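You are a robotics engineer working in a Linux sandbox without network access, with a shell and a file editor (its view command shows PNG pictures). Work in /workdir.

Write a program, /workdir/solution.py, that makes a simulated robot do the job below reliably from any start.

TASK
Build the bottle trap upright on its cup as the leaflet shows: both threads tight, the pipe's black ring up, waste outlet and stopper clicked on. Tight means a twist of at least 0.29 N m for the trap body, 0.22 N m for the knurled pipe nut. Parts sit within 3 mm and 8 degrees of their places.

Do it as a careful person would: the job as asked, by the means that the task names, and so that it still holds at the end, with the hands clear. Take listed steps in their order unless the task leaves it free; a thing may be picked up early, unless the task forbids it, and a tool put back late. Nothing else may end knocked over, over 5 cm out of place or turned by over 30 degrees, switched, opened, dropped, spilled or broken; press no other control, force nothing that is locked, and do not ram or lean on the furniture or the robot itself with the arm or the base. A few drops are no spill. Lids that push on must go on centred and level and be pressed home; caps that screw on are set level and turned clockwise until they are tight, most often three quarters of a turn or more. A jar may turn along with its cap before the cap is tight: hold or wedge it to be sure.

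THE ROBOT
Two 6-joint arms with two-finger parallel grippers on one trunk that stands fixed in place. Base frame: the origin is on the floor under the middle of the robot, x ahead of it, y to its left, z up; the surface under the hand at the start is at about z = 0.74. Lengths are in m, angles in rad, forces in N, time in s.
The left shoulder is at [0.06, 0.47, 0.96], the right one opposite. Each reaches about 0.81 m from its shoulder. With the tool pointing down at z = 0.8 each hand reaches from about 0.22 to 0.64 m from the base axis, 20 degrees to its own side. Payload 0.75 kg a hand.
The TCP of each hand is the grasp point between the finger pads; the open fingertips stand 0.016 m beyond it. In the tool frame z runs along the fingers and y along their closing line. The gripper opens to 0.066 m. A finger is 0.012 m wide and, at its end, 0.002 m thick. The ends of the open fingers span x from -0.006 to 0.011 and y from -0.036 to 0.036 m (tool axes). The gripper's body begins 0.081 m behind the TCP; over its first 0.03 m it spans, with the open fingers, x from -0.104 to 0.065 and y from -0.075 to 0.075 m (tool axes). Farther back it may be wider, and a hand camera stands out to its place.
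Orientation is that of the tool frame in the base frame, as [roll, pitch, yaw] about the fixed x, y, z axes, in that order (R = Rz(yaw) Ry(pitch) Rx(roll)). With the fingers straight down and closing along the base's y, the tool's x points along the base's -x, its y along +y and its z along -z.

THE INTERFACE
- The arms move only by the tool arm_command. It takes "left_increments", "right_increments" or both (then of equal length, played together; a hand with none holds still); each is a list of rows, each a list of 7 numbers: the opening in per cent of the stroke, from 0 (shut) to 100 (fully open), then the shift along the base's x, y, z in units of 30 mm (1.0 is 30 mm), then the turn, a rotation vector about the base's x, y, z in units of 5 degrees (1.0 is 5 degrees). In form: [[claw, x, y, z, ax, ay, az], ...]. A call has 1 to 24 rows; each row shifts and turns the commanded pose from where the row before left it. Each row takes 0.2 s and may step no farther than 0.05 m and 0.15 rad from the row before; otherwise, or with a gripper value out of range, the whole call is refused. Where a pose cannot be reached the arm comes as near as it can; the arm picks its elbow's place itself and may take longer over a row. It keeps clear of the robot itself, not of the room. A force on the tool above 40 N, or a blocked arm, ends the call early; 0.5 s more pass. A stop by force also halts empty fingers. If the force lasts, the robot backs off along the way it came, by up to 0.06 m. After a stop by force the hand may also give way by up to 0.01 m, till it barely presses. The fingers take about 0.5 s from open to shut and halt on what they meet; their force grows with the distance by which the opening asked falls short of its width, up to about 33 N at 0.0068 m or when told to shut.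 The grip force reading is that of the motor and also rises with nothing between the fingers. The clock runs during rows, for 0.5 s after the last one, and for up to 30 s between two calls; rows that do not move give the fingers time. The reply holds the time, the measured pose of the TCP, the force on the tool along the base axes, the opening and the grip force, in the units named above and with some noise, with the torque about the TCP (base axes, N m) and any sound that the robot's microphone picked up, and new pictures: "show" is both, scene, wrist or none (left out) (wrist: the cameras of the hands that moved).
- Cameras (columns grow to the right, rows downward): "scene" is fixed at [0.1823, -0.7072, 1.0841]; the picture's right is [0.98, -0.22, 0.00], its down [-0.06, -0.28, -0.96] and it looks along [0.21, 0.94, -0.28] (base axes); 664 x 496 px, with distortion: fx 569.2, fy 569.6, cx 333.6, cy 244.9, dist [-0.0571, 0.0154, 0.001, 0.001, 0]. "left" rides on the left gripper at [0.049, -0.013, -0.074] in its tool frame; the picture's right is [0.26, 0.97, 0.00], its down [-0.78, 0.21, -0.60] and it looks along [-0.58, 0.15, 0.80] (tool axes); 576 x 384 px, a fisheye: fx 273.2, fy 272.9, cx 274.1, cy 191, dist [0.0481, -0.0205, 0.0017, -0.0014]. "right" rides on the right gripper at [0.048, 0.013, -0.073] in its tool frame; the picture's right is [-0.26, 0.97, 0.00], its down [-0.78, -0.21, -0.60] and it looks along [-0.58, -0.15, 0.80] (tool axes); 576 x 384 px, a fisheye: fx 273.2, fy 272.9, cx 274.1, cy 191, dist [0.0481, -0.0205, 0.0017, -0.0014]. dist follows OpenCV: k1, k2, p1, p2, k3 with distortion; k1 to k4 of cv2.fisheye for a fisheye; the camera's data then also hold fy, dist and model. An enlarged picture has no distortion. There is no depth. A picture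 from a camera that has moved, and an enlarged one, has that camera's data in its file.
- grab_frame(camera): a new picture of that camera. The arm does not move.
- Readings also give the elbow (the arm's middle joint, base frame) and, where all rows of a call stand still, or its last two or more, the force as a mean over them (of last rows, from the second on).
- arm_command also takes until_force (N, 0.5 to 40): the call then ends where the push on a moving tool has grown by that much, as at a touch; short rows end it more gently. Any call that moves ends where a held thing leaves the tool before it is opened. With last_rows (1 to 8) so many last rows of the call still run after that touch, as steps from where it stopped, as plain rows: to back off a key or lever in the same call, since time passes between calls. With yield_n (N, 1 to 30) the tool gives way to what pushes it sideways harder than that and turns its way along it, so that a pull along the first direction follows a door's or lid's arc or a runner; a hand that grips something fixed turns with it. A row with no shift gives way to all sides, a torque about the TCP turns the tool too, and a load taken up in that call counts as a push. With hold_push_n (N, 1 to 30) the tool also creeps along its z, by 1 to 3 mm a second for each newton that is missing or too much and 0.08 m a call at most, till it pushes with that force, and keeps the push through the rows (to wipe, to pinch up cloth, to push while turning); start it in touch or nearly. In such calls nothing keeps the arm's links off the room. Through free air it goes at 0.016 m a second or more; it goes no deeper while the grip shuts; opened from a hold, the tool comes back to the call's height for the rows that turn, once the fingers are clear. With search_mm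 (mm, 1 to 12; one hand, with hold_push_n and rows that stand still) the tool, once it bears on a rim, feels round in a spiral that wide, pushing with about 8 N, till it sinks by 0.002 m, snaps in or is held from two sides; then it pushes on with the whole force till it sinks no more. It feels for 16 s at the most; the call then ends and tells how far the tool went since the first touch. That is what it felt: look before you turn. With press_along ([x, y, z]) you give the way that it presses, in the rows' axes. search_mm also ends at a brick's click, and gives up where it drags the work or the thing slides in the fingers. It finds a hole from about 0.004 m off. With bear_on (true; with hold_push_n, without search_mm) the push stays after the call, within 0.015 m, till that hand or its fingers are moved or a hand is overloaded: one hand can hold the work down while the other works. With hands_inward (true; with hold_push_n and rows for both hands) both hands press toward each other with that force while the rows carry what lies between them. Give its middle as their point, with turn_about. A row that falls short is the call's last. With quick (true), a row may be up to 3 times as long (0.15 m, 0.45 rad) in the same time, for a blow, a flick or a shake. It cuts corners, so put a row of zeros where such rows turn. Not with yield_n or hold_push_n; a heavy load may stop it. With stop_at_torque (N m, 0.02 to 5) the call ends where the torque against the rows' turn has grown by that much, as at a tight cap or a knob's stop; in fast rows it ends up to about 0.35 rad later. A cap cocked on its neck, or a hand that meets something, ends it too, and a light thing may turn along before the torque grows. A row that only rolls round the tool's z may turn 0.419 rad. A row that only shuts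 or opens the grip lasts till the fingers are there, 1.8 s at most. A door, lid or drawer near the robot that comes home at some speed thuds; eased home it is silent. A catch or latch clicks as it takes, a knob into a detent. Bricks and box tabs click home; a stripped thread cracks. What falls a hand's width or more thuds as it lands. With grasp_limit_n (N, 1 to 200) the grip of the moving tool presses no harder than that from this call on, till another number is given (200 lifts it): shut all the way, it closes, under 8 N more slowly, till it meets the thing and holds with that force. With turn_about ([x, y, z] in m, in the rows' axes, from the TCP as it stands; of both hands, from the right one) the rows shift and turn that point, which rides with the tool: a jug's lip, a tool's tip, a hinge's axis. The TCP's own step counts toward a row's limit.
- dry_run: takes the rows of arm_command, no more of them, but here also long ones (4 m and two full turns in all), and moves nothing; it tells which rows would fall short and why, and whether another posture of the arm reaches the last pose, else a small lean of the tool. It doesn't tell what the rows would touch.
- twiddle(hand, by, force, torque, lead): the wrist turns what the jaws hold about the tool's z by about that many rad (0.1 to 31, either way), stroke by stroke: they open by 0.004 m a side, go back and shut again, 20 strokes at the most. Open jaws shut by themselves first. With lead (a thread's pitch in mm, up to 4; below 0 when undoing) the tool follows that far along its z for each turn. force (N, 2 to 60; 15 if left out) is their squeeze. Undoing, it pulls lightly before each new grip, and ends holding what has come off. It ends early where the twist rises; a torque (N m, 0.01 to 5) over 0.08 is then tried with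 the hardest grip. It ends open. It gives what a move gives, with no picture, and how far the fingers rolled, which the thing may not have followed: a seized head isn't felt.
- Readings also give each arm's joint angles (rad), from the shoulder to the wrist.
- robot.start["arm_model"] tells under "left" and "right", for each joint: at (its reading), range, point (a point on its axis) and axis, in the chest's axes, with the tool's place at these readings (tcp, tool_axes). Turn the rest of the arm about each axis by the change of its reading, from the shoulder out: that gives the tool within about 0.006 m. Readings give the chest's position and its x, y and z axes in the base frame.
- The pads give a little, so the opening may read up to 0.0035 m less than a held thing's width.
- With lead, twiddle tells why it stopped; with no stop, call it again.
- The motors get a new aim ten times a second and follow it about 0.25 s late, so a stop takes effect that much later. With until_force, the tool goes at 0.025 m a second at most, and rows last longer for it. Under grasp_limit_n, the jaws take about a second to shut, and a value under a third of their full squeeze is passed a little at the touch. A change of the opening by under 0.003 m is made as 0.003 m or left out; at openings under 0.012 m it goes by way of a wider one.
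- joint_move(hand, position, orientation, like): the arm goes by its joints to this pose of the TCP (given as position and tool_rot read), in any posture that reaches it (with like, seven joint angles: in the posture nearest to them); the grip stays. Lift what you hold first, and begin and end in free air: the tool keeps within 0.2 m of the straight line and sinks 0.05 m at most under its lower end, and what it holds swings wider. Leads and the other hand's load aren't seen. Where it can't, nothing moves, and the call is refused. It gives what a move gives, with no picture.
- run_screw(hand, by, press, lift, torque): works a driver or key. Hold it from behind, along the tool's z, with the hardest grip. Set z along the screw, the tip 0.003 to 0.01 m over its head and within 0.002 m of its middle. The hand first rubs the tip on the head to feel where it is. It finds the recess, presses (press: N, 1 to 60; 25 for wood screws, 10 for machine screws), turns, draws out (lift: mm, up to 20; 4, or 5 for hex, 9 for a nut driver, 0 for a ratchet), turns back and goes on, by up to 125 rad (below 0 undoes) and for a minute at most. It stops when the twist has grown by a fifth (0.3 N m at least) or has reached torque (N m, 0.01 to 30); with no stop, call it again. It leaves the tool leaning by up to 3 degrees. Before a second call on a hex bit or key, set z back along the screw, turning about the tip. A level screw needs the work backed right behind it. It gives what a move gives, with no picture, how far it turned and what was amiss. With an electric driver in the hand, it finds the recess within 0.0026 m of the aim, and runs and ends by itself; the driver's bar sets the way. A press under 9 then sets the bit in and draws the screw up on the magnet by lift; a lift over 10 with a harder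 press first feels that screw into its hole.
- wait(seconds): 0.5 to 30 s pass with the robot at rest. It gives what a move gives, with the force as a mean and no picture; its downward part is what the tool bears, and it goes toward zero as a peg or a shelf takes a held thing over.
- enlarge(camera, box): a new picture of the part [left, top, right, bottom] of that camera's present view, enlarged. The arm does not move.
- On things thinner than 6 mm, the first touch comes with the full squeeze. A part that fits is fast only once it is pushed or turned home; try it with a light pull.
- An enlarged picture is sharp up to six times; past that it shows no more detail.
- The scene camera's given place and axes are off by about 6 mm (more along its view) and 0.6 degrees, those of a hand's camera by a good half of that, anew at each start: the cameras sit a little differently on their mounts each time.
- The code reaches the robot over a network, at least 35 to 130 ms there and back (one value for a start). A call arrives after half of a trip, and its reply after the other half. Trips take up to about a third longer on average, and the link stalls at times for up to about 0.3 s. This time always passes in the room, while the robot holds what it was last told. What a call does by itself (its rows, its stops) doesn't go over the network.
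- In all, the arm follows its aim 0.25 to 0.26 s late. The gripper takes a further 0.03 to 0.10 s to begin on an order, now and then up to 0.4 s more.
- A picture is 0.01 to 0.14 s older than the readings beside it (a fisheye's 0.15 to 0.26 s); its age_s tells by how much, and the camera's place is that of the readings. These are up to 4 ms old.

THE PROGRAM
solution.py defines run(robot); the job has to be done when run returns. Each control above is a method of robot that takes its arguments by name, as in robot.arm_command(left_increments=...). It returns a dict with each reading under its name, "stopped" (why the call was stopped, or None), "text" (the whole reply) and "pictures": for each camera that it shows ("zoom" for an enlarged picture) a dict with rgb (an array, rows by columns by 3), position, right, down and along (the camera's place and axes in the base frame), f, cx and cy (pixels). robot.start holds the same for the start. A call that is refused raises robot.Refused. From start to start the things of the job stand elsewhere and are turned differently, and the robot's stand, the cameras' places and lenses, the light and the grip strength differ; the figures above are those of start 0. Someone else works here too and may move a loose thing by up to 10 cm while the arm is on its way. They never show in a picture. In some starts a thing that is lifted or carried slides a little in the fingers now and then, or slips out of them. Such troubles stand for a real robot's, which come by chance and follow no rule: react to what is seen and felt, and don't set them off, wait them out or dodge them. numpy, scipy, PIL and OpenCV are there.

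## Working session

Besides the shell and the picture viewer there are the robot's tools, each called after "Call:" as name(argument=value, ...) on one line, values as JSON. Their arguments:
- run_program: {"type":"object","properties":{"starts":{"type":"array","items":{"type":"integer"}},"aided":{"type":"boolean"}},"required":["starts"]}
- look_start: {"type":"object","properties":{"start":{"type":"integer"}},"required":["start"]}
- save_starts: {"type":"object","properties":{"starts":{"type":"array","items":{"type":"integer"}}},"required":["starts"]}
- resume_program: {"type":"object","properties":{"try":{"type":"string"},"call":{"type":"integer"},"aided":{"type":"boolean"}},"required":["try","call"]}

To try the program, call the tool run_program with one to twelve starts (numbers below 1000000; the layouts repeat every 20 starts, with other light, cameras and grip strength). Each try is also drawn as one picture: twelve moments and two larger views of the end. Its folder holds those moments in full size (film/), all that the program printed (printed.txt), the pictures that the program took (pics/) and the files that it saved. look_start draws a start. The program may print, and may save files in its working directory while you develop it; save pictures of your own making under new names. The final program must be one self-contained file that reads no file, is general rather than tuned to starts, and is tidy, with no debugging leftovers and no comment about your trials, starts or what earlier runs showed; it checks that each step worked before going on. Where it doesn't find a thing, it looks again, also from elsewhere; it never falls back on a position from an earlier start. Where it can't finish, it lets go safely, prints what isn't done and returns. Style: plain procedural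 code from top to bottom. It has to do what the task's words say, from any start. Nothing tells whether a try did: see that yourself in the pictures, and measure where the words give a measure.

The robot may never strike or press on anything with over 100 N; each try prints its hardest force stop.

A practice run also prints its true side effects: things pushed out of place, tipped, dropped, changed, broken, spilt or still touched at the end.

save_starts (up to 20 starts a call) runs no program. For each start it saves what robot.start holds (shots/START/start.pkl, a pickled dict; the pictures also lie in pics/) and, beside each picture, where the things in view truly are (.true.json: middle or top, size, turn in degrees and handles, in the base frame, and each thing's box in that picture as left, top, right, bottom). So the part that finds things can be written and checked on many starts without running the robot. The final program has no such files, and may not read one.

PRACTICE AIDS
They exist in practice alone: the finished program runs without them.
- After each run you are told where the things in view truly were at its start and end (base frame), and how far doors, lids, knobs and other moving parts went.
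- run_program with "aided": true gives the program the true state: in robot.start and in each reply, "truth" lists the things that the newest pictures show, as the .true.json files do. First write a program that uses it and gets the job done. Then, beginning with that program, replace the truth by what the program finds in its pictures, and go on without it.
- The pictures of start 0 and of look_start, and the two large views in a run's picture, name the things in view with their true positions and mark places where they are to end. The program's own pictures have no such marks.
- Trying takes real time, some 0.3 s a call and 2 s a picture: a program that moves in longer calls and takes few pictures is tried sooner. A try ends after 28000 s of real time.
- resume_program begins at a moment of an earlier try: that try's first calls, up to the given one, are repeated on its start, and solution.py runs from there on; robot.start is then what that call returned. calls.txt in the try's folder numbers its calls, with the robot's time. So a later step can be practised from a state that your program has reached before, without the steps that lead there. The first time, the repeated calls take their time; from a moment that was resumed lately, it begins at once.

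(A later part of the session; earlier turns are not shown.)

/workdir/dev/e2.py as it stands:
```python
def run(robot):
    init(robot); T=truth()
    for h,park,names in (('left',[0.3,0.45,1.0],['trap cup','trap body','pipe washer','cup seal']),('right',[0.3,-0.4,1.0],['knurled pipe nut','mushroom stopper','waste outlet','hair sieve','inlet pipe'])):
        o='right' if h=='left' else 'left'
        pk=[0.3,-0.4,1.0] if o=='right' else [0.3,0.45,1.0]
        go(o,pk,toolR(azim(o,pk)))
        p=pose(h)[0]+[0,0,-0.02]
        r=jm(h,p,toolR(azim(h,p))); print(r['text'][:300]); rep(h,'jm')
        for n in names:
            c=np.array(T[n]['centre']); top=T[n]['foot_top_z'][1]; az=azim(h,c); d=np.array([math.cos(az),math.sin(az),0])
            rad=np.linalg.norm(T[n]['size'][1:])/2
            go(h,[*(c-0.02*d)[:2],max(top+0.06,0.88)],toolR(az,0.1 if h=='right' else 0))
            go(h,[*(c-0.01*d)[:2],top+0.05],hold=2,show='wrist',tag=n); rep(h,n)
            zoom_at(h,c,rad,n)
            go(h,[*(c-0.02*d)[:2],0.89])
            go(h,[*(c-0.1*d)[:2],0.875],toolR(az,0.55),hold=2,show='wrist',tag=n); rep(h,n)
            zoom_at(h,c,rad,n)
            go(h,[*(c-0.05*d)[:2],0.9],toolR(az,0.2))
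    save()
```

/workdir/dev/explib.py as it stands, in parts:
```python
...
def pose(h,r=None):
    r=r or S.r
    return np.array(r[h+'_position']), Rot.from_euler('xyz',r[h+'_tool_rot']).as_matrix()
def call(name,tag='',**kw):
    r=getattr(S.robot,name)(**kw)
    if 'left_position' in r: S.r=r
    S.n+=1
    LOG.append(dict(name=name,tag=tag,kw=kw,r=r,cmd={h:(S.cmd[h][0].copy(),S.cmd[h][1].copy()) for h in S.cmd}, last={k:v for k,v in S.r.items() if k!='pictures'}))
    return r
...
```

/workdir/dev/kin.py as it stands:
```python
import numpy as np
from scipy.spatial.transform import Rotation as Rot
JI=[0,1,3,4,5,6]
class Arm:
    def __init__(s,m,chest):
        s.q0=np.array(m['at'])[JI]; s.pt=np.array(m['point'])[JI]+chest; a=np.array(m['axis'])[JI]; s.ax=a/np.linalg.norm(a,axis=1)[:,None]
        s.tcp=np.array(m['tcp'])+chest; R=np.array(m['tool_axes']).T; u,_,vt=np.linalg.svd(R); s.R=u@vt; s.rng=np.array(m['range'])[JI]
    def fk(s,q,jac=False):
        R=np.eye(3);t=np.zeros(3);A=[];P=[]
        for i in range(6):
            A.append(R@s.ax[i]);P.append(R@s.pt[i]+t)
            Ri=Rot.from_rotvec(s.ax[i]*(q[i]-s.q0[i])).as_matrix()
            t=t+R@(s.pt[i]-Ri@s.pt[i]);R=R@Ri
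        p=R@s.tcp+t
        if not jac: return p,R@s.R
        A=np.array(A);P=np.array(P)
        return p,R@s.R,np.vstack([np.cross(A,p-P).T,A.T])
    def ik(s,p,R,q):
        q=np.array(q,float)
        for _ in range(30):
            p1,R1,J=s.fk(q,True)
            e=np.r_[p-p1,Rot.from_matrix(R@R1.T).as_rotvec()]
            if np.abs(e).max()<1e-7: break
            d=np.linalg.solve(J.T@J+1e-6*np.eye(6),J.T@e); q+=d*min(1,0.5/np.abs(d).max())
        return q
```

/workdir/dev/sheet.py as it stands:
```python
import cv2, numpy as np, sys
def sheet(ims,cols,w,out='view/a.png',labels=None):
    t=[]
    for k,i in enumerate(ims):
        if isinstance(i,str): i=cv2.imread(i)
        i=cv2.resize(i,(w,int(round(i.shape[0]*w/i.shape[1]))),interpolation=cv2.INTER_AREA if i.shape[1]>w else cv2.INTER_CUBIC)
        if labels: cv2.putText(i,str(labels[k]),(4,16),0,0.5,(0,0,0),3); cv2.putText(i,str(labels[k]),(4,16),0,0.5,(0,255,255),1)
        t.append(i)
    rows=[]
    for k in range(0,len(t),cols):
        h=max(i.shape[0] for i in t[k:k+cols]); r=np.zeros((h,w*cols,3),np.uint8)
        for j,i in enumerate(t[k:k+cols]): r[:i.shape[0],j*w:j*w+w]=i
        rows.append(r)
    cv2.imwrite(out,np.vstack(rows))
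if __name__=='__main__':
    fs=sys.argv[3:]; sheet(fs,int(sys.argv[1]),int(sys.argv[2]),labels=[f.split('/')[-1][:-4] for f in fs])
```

View /workdir/view/a.png

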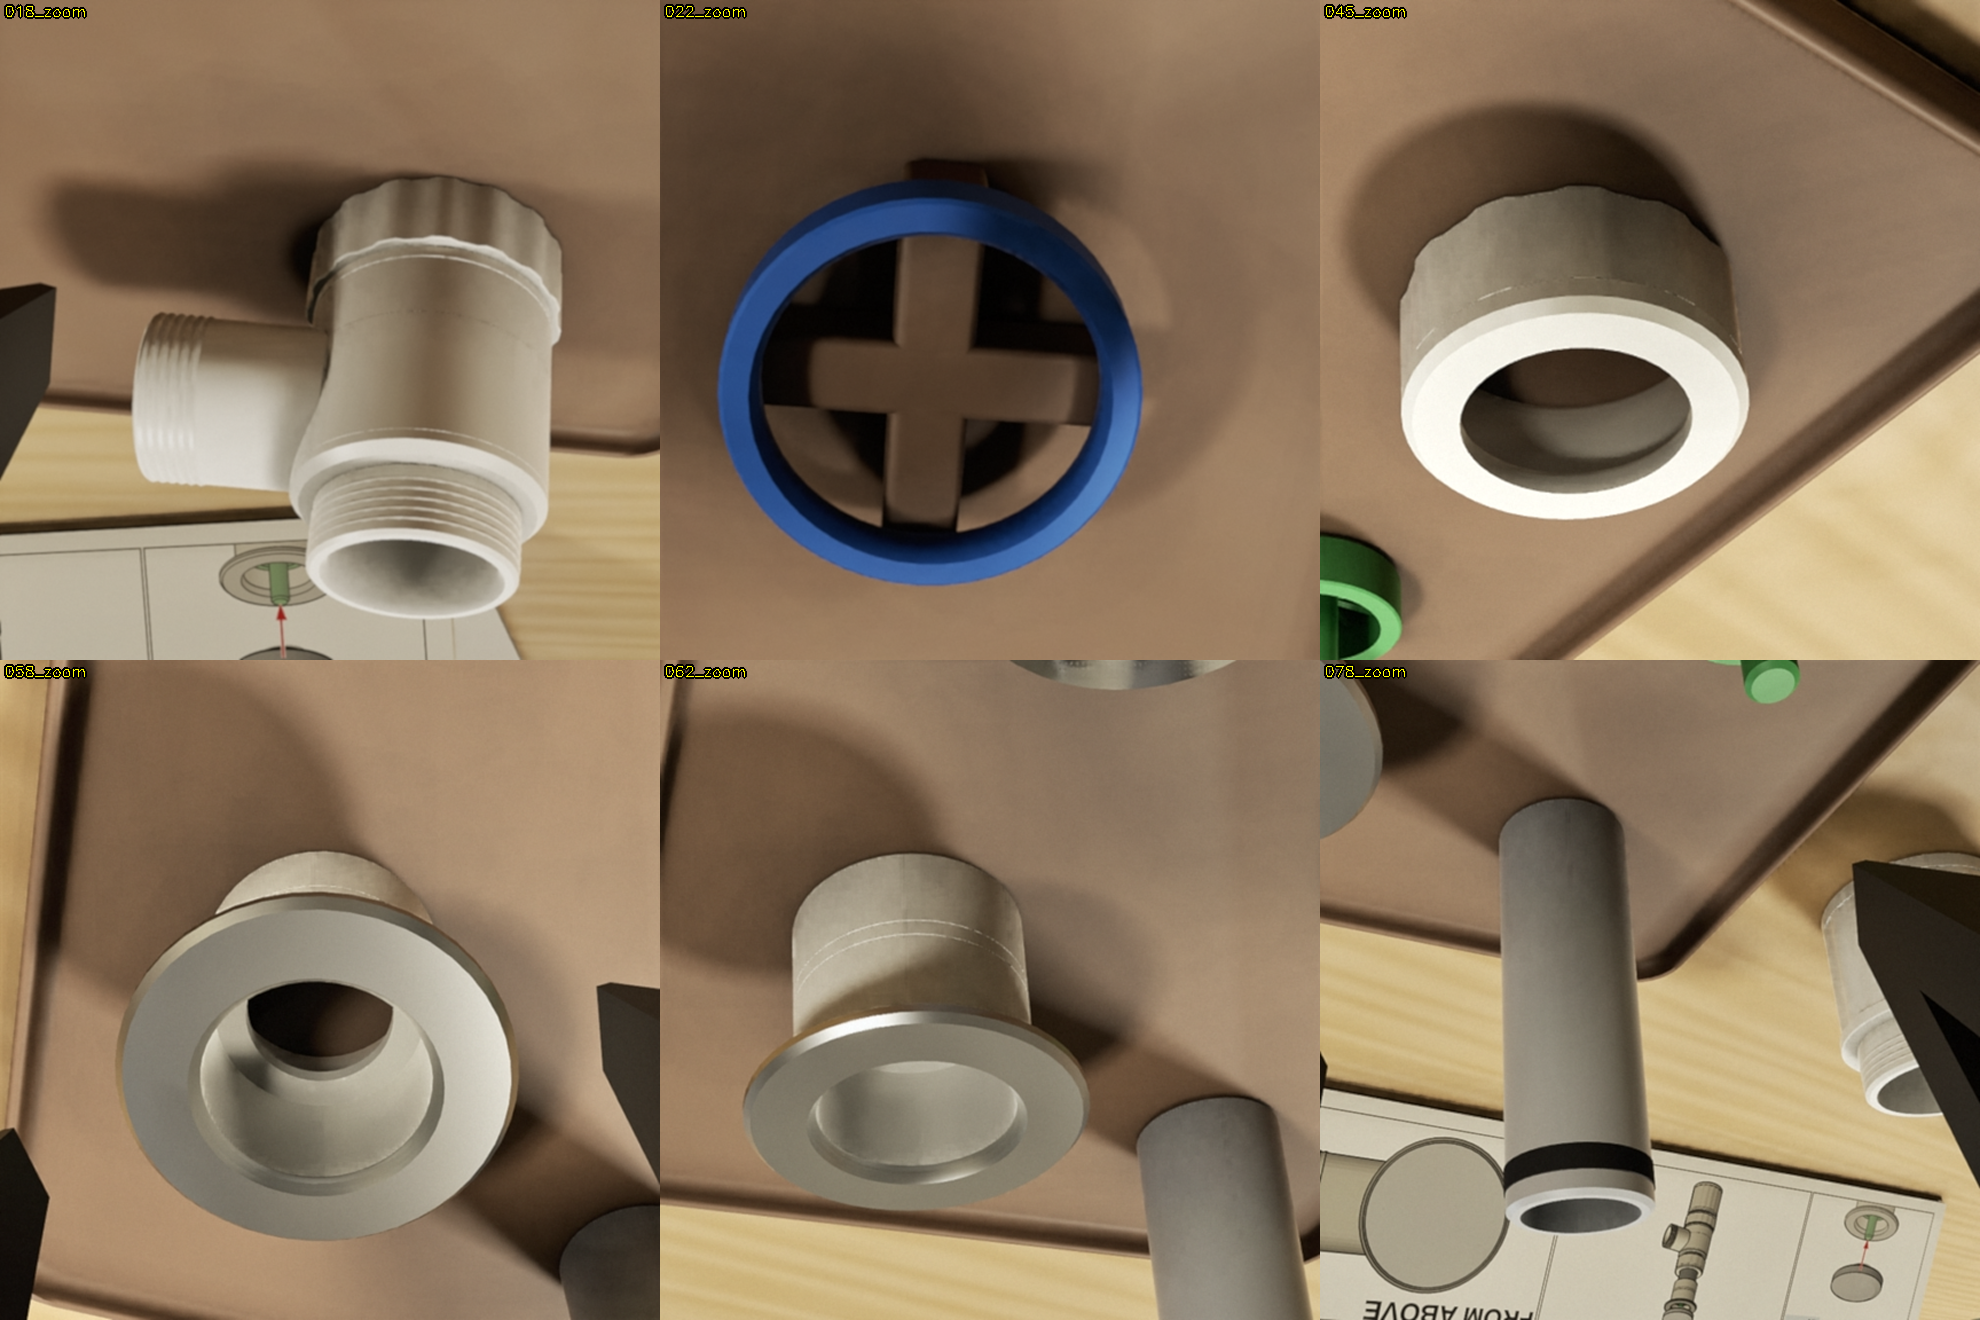

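```bash
cd /workdir && cat > dev/vis.py <<'E'
import math
import cv2
import numpy as np
from scipy.spatial.transform import Rotation

UP = np.array([0.0, 0.0, 1.0])

def unit(v):
    return np.asarray(v, float) / np.linalg.norm(v)

def turn(vector):
    return Rotation.from_rotvec(vector).as_matrix()

def turn_between(a, b):
    return Rotation.from_matrix(b @ a.T).as_rotvec()

def across(axis, hint):
    first = hint - axis * (hint @ axis)
    first = unit(first if np.linalg.norm(first) > 1e-9 else np.cross(axis, [0.6, 0.8, 0.0]))
    return first, np.cross(axis, first)

def project(view, points):
    local = (np.asarray(points) - view["at"]) @ view["axes"]
    x, y, z = local[..., 0], local[..., 1], local[..., 2]
    if view.get("model") == "fisheye":
        radius = np.hypot(x, y) + 1e-12
        angle = np.arctan2(radius, z)
        k, a2 = view["dist"], angle * angle
        scale = angle * (1 + a2 * (k[0] + a2 * (k[1] + a2 * (k[2] + a2 * k[3])))) / radius
    else:
        scale = 1 / np.maximum(z, 1e-4)
    return np.stack([view["cx"] + view["f"] * scale * x, view["cy"] + view.get("fy", view["f"]) * scale * y], -1)

def hidden_by(profile, base, axis, eye, points):
    """Which points a turned solid hides from the eye."""
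    start, ray = points - base, eye - points
    z0, dz = start @ axis, ray @ axis
    a = (ray * ray).sum(1) - dz * dz
    b = (start * ray).sum(1) - z0 * dz
    c = (start * start).sum(1) - z0 * z0
    r1, z1 = profile[:, :1], profile[:, 1:]
    r2, z2 = np.roll(r1, -1, 0), np.roll(z1, -1, 0)
    rise = np.where(np.abs(z2 - z1) < 2e-6, 2e-6, z2 - z1)
    slope = (r2 - r1) / rise
    r0, dr = r1 + slope * (z0 - z1), slope * dz
    qa, qb, qc = a - dr * dr, b - r0 * dr, c - r0 * r0
    disc = qb * qb - qa * qc
    root = np.sqrt(np.maximum(disc, 0))
    hit = np.zeros(len(points), bool)
    for sign in (-1, 1):
        t = (-qb + sign * root) / np.where(np.abs(qa) < 1e-14, 1e-14, qa)
        share = (z0 + t * dz - z1) / rise
        hit |= ((disc > 0) & (t > 0) & (t < 1) & (share >= 0) & (share <= 1)).any(0)
    return hit

def outline(shape, base, axis, eye, spacing):
    """Visible edge points of a turned part: points, tangents, and which profile corners they belong to."""
    profile = shape["profile"]
    e1, e2 = across(axis, eye - base)
    far, high = (eye - base) @ e1, (eye - base) @ axis
    step = np.roll(profile, -1, 0) - profile
    normal = np.stack([step[:, 1], -step[:, 0]], 1) / np.linalg.norm(step, axis=1)[:, None]
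    rows = []
    for i in shape["rims"]:
        r, z = profile[i]
        out = unit(normal[i] + normal[i - 1])
        count = max(16, int(2 * math.pi * r / spacing))
        phi = (np.arange(count) + 0.5) * 2 * math.pi / count
        rows.append(np.stack(np.broadcast_arrays(phi, r, z, *out, 1.0, 0.0, 0.0, i, 0.0), 1))
    for i in shape["sides"]:
        (r, z), (nr, nz) = profile[i], normal[i]
        cosine = (r - nz * (high - z) / nr) / max(far, 1e-6)
        if abs(cosine) < 0.97:
            length = np.linalg.norm(step[i])
            count = max(1, int(length / spacing))
            share = np.tile((np.arange(count) + 0.5) / count, 2)
            phi = np.repeat([1, -1], count) * math.acos(cosine)
            rows.append(np.stack(np.broadcast_arrays(phi, r + share * step[i, 0], z + share * step[i, 1], nr, nz, 0.0, *step[i] / length, i, share), 1))
    phi, r, z, nr, nz, tphi, tr, tz, corner, share = np.vstack(rows).T[:, :, None]
    radial = np.cos(phi) * e1 + np.sin(phi) * e2
    points = base + r * radial + z * axis
    tangents = tphi * np.cross(axis, radial) + tr * radial + tz * axis
    seen = ~hidden_by(profile, base, axis, eye, points + 1e-4 * (nr * radial + nz * axis))
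    return points[seen], tangents[seen], np.hstack([corner, share, radial])[seen]

def edge_normals(view, points, tangents):
    pixels = project(view, points)
    along = project(view, points + 1e-4 * tangents) - pixels
    along /= np.linalg.norm(along, axis=-1)[..., None] + 1e-12
    return pixels, np.stack([-along[..., 1], along[..., 0]], -1)

def find_edges(view, pixels, normals, reach):
    """Offsets and strengths of the strongest edges on the normal through each pixel."""
    offsets = np.arange(-reach - 2, reach + 3, dtype=float)
    line = 0
    for side in (-2, 0, 2):
        at = (pixels + side * normals[:, ::-1] * [1, -1])[:, None] + offsets[:, None] * normals[:, None]
        line = line + cv2.remap(view["smooth"], at.astype(np.float32), None, cv2.INTER_LINEAR, borderMode=cv2.BORDER_REPLICATE) / 3
    slope = np.linalg.norm(line[:, 2:] - line[:, :-2], axis=2) / 2
    before, here, after = slope[:, :-2], slope[:, 1:-1], slope[:, 2:]
    peak = np.where((here > before) & (here >= after), here, 0)
    shift = offsets[2:-2] + np.clip(0.5 * (before - after) / np.minimum(before - 2 * here + after, -1e-9), -0.5, 0.5)
    best = np.argsort(-peak, 1)[:, :5]
    peak = np.take_along_axis(peak, best, 1)
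    return np.take_along_axis(shift, best, 1), peak ** 2 / (peak ** 2 + view["faint"] ** 2)

def make_view(picture, at=None, axes=None):
    view = dict(picture)
    view["at"] = np.array(picture["position"]) if at is None else at
    if axes is None:
        u, _, vt = np.linalg.svd(np.array([picture["right"], picture["down"], picture["along"]]).T)
        axes = u @ vt
    view["axes"] = axes
    view["smooth"] = cv2.GaussianBlur(np.sqrt(picture["rgb"].astype(np.float32) + 8) * 16, (0, 0), 0.9)
    view["faint"] = 1.5
    return view

def inside(view, pixels, margin=4):
    height, width = view["rgb"].shape[:2]
    return (pixels[..., 0] > margin) & (pixels[..., 0] < width - margin) & (pixels[..., 1] > margin) & (pixels[..., 1] < height - margin)

def edge_field(view, blur):
    """Smoothed edge direction of each pixel as a double-angle vector."""
    gx = cv2.Sobel(view["smooth"], cv2.CV_32F, 1, 0) / 8
    gy = cv2.Sobel(view["smooth"], cv2.CV_32F, 0, 1) / 8
    xx, yy, xy = (gx * gx).sum(2), (gy * gy).sum(2), (gx * gy).sum(2)
    field = np.dstack([xx - yy, 2 * xy]) / (xx + yy + (2.5 * view["faint"]) ** 2)[..., None]
    return cv2.GaussianBlur(field, (0, 0), blur)

def edge_score(view, field, pixels, normals):
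    value = cv2.remap(field, pixels.astype(np.float32), None, cv2.INTER_LINEAR)
    nx, ny = normals[..., 0], normals[..., 1]
    return (value[..., 0] * (nx * nx - ny * ny) + value[..., 1] * 2 * nx * ny).mean(-1)
E
cat > dev/shapes.py <<'E'
import numpy as np
# (r, z, flags) counter-clockwise in the r-z plane; R: rim is an edge, S: the segment to the next corner gives a silhouette
RAW={
'cup':[(0,0,''),(26.0,0,'RS'),(26.3,45,'R'),(22,45,'S'),(22,59.3,'R'),(21.3,60,'R'),(18.7,60,'R'),(18.7,3,''),(0,3,'')],
'seal':[(22.5,0,'R'),(26.3,0,'RS'),(26.3,4.4,'R'),(25.7,5,'R'),(22.5,5,'R')],
'washer':[(16,0,'R'),(19.3,0,'RS'),(19.3,5,'R'),(18.3,6,'R'),(16,6,'R')],
'body':[(22.5,0,''),(26.7,0,'RS'),(26.7,17,'R'),(24.5,17,'S'),(24.5,59.5,'R'),(23,61,'R'),(19,61,'S'),(19,75.3,'R'),(18.3,76,'R'),(16,76,'R'),(16,17,''),(22.5,17,'')],
'pipe':[(12.5,0,''),(15.3,0,'RS'),(15.3,88,'RS'),(15.3,94,'RS'),(15.3,98.7,'R'),(14.2,100,'R'),(12.5,100,'R')],
'nut':[(19.5,0,'R'),(24,0,'RS'),(24.3,18.5,'R'),(22.8,20,'R'),(16,20,'R'),(16,17,'R'),(19.5,17,'')],
'outlet':[(16,0,''),(20,0,'RS'),(20,36.5,''),(28,36.5,'RS'),(28,38.7,'R'),(26.7,40,'R'),(17.7,40,'R'),(16.2,38.5,'R'),(16.2,18,''),(12.5,18,'R'),(12.5,15,'R'),(16,15,'')],
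'sieve':[(0,0,''),(15.4,0,'RS'),(15.4,9.5,'R'),(14.8,10,'R'),(12,10,'R'),(12,2,''),(4,2,'S'),(4,33,'R'),(3,34,'R'),(0,34,'')],
'stopper':[(0,0,''),(22,0,'R'),(22,6,''),(27,6,'RS'),(27,11,'R'),(20,15,''),(10,18,''),(0,19,'')],
}
TRUE={'cup':'trap cup','seal':'cup seal','washer':'pipe washer','body':'trap body','pipe':'inlet pipe','nut':'knurled pipe nut','outlet':'waste outlet','sieve':'hair sieve','stopper':'mushroom stopper'}
def mk(raw):
    return dict(profile=np.array([p[:2] for p in raw])/1000.,rims=[i for i,p in enumerate(raw) if 'R' in p[2]],sides=[i for i,p in enumerate(raw) if 'S' in p[2]])
SHAPES={k:mk(v) for k,v in RAW.items()}
E
cat > dev/fit0.py <<'E'
import sys; sys.path.insert(0,'/workdir/dev')
from vis import *
from shapes import *
from sheet import sheet
import pickle
np.set_printoptions(precision=2, suppress=True, linewidth=200)
def coarse(view,shape,base,axis,span=0.02,depths=(-0.012,-0.006,0,0.006,0.012),top=4):
    mid=base+axis*shape['profile'][:,1].max()/2
    ray=unit(mid-view['at']); e1,e2=across(ray,view['axes'][:,0]); px=np.linalg.norm(mid-view['at'])/view['f']
    pts,tan,_=outline(shape,base,axis,view['at'],0.004)
    st=0.001; field=edge_field(view,max(1,0.6*st/px))
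    g=np.arange(-span,span+1e-9,st); res=[]
    for d in depths:
        sh=(g[:,None,None]*e1+g[None,:,None]*e2+d*ray).reshape(-1,3)
        pix,nor=edge_normals(view,pts[None]+sh[:,None],tan[None])
        s=edge_score(view,field,pix,nor); k=s.argmax(); res.append((s[k],base+sh[k]))
    return sorted(res,key=lambda x:-x[0])[:top]
def refine(view,shape,base,axis,sched=(8,5,3,2,1.3,1,1),lean=0.05):
    a0=axis.copy(); h=shape['profile'][:,1].max()/2
    for sig in sched:
        pts,tan,_=outline(shape,base,axis,view['at'],0.001)
        pix,nor=edge_normals(view,pts,tan); ok=inside(view,pix); pts,pix,nor=pts[ok],pix[ok],nor[ok]
        d,w=find_edges(view,pix,nor,int(3*sig+2))
        G=np.stack([((project(view,pts+1e-5*e)-pix)*nor).sum(1)/1e-5 for e in np.eye(3)],1)
        mid=base+h*axis; e=np.array(across(axis,np.array([1.,0.3,0])))
        J=np.hstack([G,np.cross(pts-mid,G)@e.T]); x=np.zeros(5)
        P=np.diag([1,1,1,1/lean**2,1/lean**2])*10; x0=np.r_[0,0,0,e@np.cross(axis,a0)]
        for it in range(6):
            p=w*np.exp(-0.5*((d-(J@x)[:,None])/sig)**2); p/=p.sum(1)[:,None]+0.15
            W=p.sum(1)/sig**2; x=np.linalg.solve(J.T@(W[:,None]*J)+P,J.T@((p*d).sum(1)/sig**2)+P@x0)
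        axis=turn(x[3:]@e)@axis; base=mid+x[:3]-h*axis
    q=(w*np.exp(-0.5*((d-(J@x)[:,None])/1.2)**2)).max(1).mean()
    return base,axis,q
def overlay(view,items,sc=1):
    im=cv2.resize(view['rgb'][...,::-1].copy(),None,fx=sc,fy=sc,interpolation=cv2.INTER_CUBIC)
    for shape,base,axis in items:
        pts,_,_=outline(shape,base,axis,view['at'],0.0012)
        for u,v in (project(view,pts)+0.5)*sc-0.5: cv2.circle(im,(int(u*16),int(v*16)),14,(0,0,255),-1,cv2.LINE_AA,4)
    return im
def fit(view,shape,base,axis,**kw):
    return max((refine(view,shape,b,axis) for s,b in coarse(view,shape,base,axis,**kw)),key=lambda r:r[2])
if __name__=='__main__':
    L=pickle.load(open('runs/004_start0/log.pkl','rb')); T={t['name']:t for t in __import__('json').load(open('shots/0/pics/000_scene.true.json'))['things']}
    inv={v:k for k,v in TRUE.items()}; ims=[]; out=[]
    for l in L:
        if l['name']!='enlarge' or l['tag']=='trap cup': continue
        n=inv[l['tag']]; v=make_view(l['r']['pictures']['zoom']); t=T[l['tag']]
        b0=np.array([*t['centre'][:2],t['foot_top_z'][0]])
        b,a,q=fit(v,SHAPES[n],b0,UP); print(n,(b-b0)*1e3,np.degrees(a[:2]),round(q,2))
        ims.append(overlay(v,[(SHAPES[n],b,a)])); out.append((n,l['r']['pictures']['zoom'],b,a))
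    sheet(ims,4,500); pickle.dump(out,open('dev/fits004.pkl','wb'))
E
time python3 dev/fit0.py
```

```text
body [ 13.76   6.56 -10.36] [-0.33  0.55] 0.41
body [ 8.5  15.81  9.66] [-4.22  3.57] 0.55
washer [ 2.08 -6.29  6.26] [-1.74  2.99] 0.57
washer [-0.3   2.63 16.53] [-1.08  2.35] 0.6
seal [ 0.99 -8.31  4.7 ] [-1.4   3.46] 0.58
seal [ 0.56 -1.55 14.18] [0.03 2.64] 0.53
nut [ 1.91 -0.68 -2.38] [ 2.46 -1.27] 0.69
nut [ 8.26 -7.63 -0.3 ] [ 3.66 -2.32] 0.77
stopper [ 4.27  0.77 -2.49] [ 2.09 -1.7 ] 0.75
stopper [10.89 -5.71 -1.14] [ 3.39 -2.98] 0.71
outlet [ 2.76  0.07 -2.94] [ 0.84 -2.53] 0.62
outlet [ 7.   -9.67 -1.83] [ 2.45 -3.78] 0.66
sieve [ 1.37 -0.55  0.64] [ 0.07 -3.52] 0.54
sieve [  5.33 -11.61   3.69] [ 3.17 -3.06] 0.58
pipe [-0.45  2.7  -2.76] [ 1.7  -2.27] 0.81
pipe [10.19 -8.21 -4.64] [ 2.6  -3.83] 0.63
real	0m3.731s
user	0m3.577s
sys	0m0.402s
```

View /workdir/view/a.png

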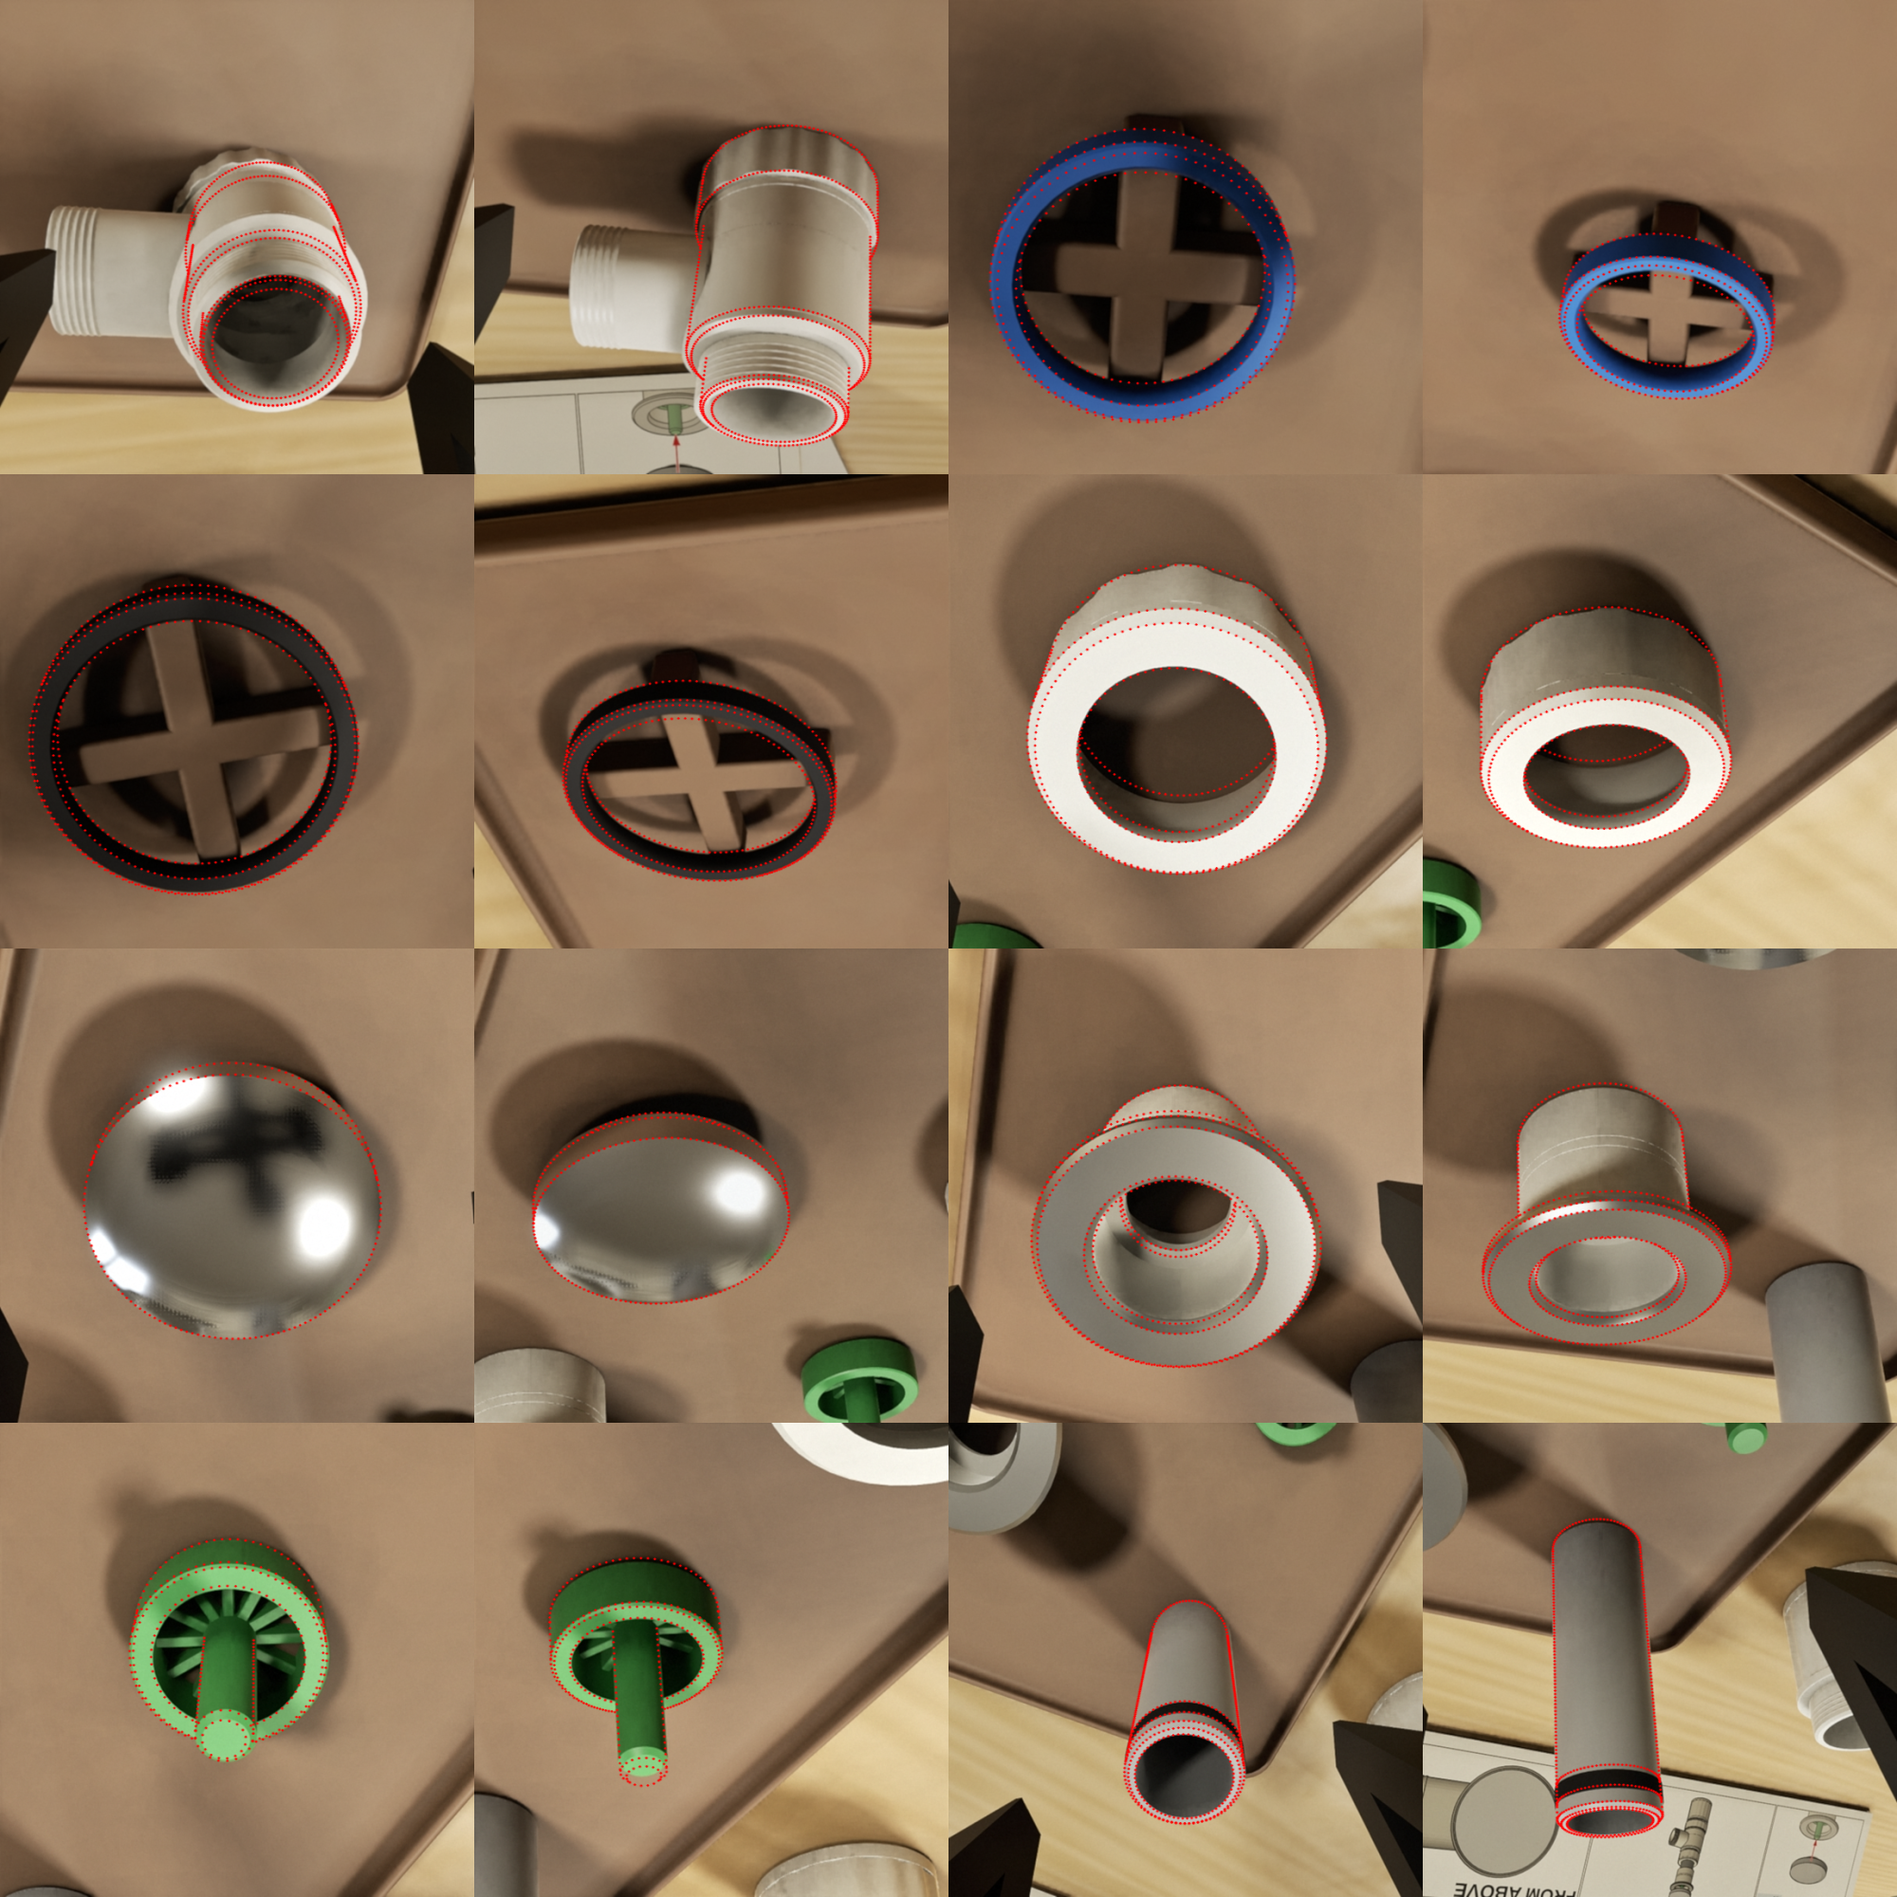

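```bash
cd /workdir
cat > dev/a2.py <<'E'
import sys; sys.path.insert(0,'dev')
from kin import *
import pickle
np.set_printoptions(precision=2, suppress=True, linewidth=200)
st=pickle.load(open('shots/0/start.pkl','rb'))
for run,hs in (('003',['left']),('004',['left','right'])):
  for h in hs:
    A=Arm(st['arm_model'][h],np.array(st['chest position']))
    L=pickle.load(open(f'runs/{run}_start0/log.pkl','rb')); E=[];T=[];on=run=='003'
    for i,l in enumerate(L):
        if l['name']=='joint_move' and l['kw']['hand']==h: on=True
        if l['name']!='arm_command' or i<1 or not on or h+'_increments' not in l['kw']: continue
        r=l['r'];q=np.array(r[h+'_joint angles'])[JI]
        p,R,J=A.fk(q,True); qc=A.ik(*l['cmd'][h],q)
        E.append(q-qc); T.append(J.T@np.r_[r[h+'_force'],r[h+'_moment']])
        if run=='004' and h=='left': print(i,q,(q-qc)*1e3,T[-1])
    E=np.array(E);T=np.array(T)
    for j in range(6):
        k,c=np.polyfit(E[:,j],T[:,j],1); print(run,h,j,'K',round(k,1),'zero at',round(-c/k*1e3,1),'res',np.std(T[:,j]-k*E[:,j]-c).round(3),'range',np.percentile(E[:,j]*1e3,[5,95]),np.percentile(T[:,j],[5,95]))
E
python3 dev/a2.py
```

```text
003 left 0 K -9.4 zero at -8.4 res 0.238 range [-12.02  -1.62] [-0.37  0.38]
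003 left 1 K -3.5 zero at 41.0 res 0.695 range [-21.37  19.44] [-0.78  1.14]
003 left 2 K 150.9 zero at 14.3 res 0.805 range [-0.99 25.74] [-2.19  2.07]
003 left 3 K 23.8 zero at 18.1 res 0.098 range [15.42 17.03] [-0.18  0.12]
003 left 4 K -172.6 zero at 1.5 res 0.778 range [-3.72  9.34] [-1.7   1.41]
003 left 5 K 0.9 zero at -2.9 res 0.022 range [-14.37  -3.34] [-0.04  0.03]
2 [ 0.75  0.63  1.25 -0.    1.28  0.01] [ 7.66  3.43  1.37 -1.97 11.65  6.1 ] [-0.1  -0.37  0.46  0.02  0.63  0.02]
3 [ 0.75  0.7   1.24 -0.    1.23  0.01] [ 7.65  5.22 14.77 -1.97  5.47  6.09] [-0.46  0.52  1.83 -0.19  1.34 -0.04]
5 [ 0.75  0.65  1.23 -0.    1.3   0.01] [ 7.66 34.15  3.12 -1.97  2.18  6.1 ] [ 0.15  0.87 -0.53  0.08 -0.91 -0.01]
6 [ 0.75  0.17  2.16 -0.01  0.29  0.02] [  5.83  14.     5.67 -14.79   7.79  17.96] [-0.15 -0.04 -1.45  0.03 -0.64  0.05]
8 [ 0.75  0.38  1.63 -0.    0.95  0.  ] [ 3.71 -3.21 22.23 -2.05 -7.57  1.17] [ 0.63  0.74  1.85  0.17  0.95 -0.02]
9 [ 0.37  0.47  1.54  0.    1.15 -0.  ] [ 3.18  4.03 16.2   2.03 -3.78 -1.06] [-0.03  0.32  1.86  0.01  1.16 -0.01]
10 [0.37 0.51 1.5  0.   1.15 0.  ] [ 3.18  3.33 18.91  2.03 -0.79  0.94] [ 0.09  0.27  1.3   0.05  0.88 -0.  ]
12 [0.37 0.49 1.51 0.   1.18 0.  ] [ 3.18 36.92  0.9   2.03 -6.36  0.94] [ 0.14 -0.01 -1.88  0.12 -1.46 -0.  ]
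13 [ 0.37  0.05  2.33  0.01  0.24 -0.02] [  0.28  26.52  -2.33   9.54   7.26 -15.54] [ 0.27  0.07 -1.44  0.08 -0.61  0.04]
15 [ 0.37  0.24  1.85 -0.    0.87  0.  ] [  0.21   5.84  21.03  -3.01 -13.41   2.98] [-0.46  0.4   1.25 -0.18  0.63 -0.  ]
16 [ 0.33  0.17  2.02  0.    0.97 -0.  ] [ 1.06 31.18 -5.54  0.03 -5.18 -2.04] [ 0.13  0.03 -1.6  -0.03 -1.12 -0.04]
17 [ 0.33  0.33  2.05  0.    0.77 -0.  ] [ 1.05  4.25 -8.22  2.04  8.42 -2.05] [-0.08 -0.23 -0.23 -0.07  0.03 -0.01]
19 [0.33 0.15 2.02 0.   1.   0.  ] [ 1.06 31.72 10.51  0.03 -6.78  0.96] [-0.02  0.79  0.43  0.07 -0.16  0.02]
20 [ 0.32 -0.31  2.71  0.01  0.21 -0.02] [ -7.75  19.95  -2.59  13.19  -1.91 -19.08] [-0.13  0.07 -1.14  0.03 -0.62  0.04]
22 [ 0.33 -0.09  2.28  0.    0.76 -0.  ] [ -0.9    0.01  21.14  -0.03 -16.69  -1.96] [ 0.11  0.33  1.25 -0.04  0.59 -0.05]
23 [0.58 0.06 2.16 0.   0.93 0.  ] [  1.51   1.23  20.9    0.03 -11.68   4.15] [ 0.28  0.09  1.26  0.05  0.69 -0.05]
24 [ 0.58  0.26  2.17  0.    0.71 -0.  ] [ 1.5   7.48 -1.01  0.04 -2.01 -1.87] [ 0.06 -0.84 -0.62  0.    0.03 -0.02]
26 [ 0.58  0.06  2.15  0.    0.97 -0.  ] [ 1.51 23.32 18.47  0.03 -9.34 -1.85] [ 0.17  0.75  0.71  0.04  0.01 -0.02]
27 [ 0.58 -0.44  2.8  -0.02  0.25  0.01] [  2.01  17.25  -2.91 -18.77   2.11  17.26] [-0.06  0.07 -0.88  0.   -0.37  0.02]
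29 [ 0.58 -0.19  2.38  0.    0.76 -0.  ] [ -2.39  -2.8   21.47  -0.1  -10.22  -0.66] [ 0.15  0.35  1.09  0.02  0.47 -0.02]
30 [ 0.09 -0.35  2.16 -0.    1.35 -0.  ] [  3.95  17.39  18.35  -1.97 -11.28  -1.17] [-0.01  0.53  0.52  0.03 -0.18 -0.  ]
004 left 0 K -5.3 zero at 8.2 res 0.233 range [-2.39  7.66] [-0.46  0.28]
004 left 1 K 5.5 zero at -27.7 res 0.401 range [-2.8  34.15] [-0.37  0.79]
004 left 2 K 97.4 zero at 7.2 res 0.669 range [-5.54 21.47] [-1.6   1.85]
004 left 3 K 1.7 zero at -9.0 res 0.081 range [-14.79   9.54] [-0.18  0.12]
004 left 4 K -13.6 zero at 1.8 res 0.754 range [-13.41   8.42] [-1.12  1.16]
004 left 5 K -0.2 zero at -21.6 res 0.028 range [-15.54  17.26] [-0.05  0.04]
004 right 0 K -5.0 zero at -1.4 res 0.205 range [-0.09  7.14] [-0.3   0.31]
004 right 1 K 10.7 zero at -9.8 res 0.591 range [-2.76 37.54] [-0.94  0.96]
004 right 2 K 94.9 zero at 11.9 res 0.681 range [-4.24 34.13] [-1.49  2.11]
004 right 3 K -0.5 zero at -22.2 res 0.069 range [-10.29   1.88] [-0.12  0.08]
004 right 4 K -41.5 zero at 1.4 res 0.693 range [-19.12   7.43] [-0.7   1.36]
004 right 5 K 0.8 zero at 5.6 res 0.026 range [-3.49 15.24] [-0.04  0.04]
```

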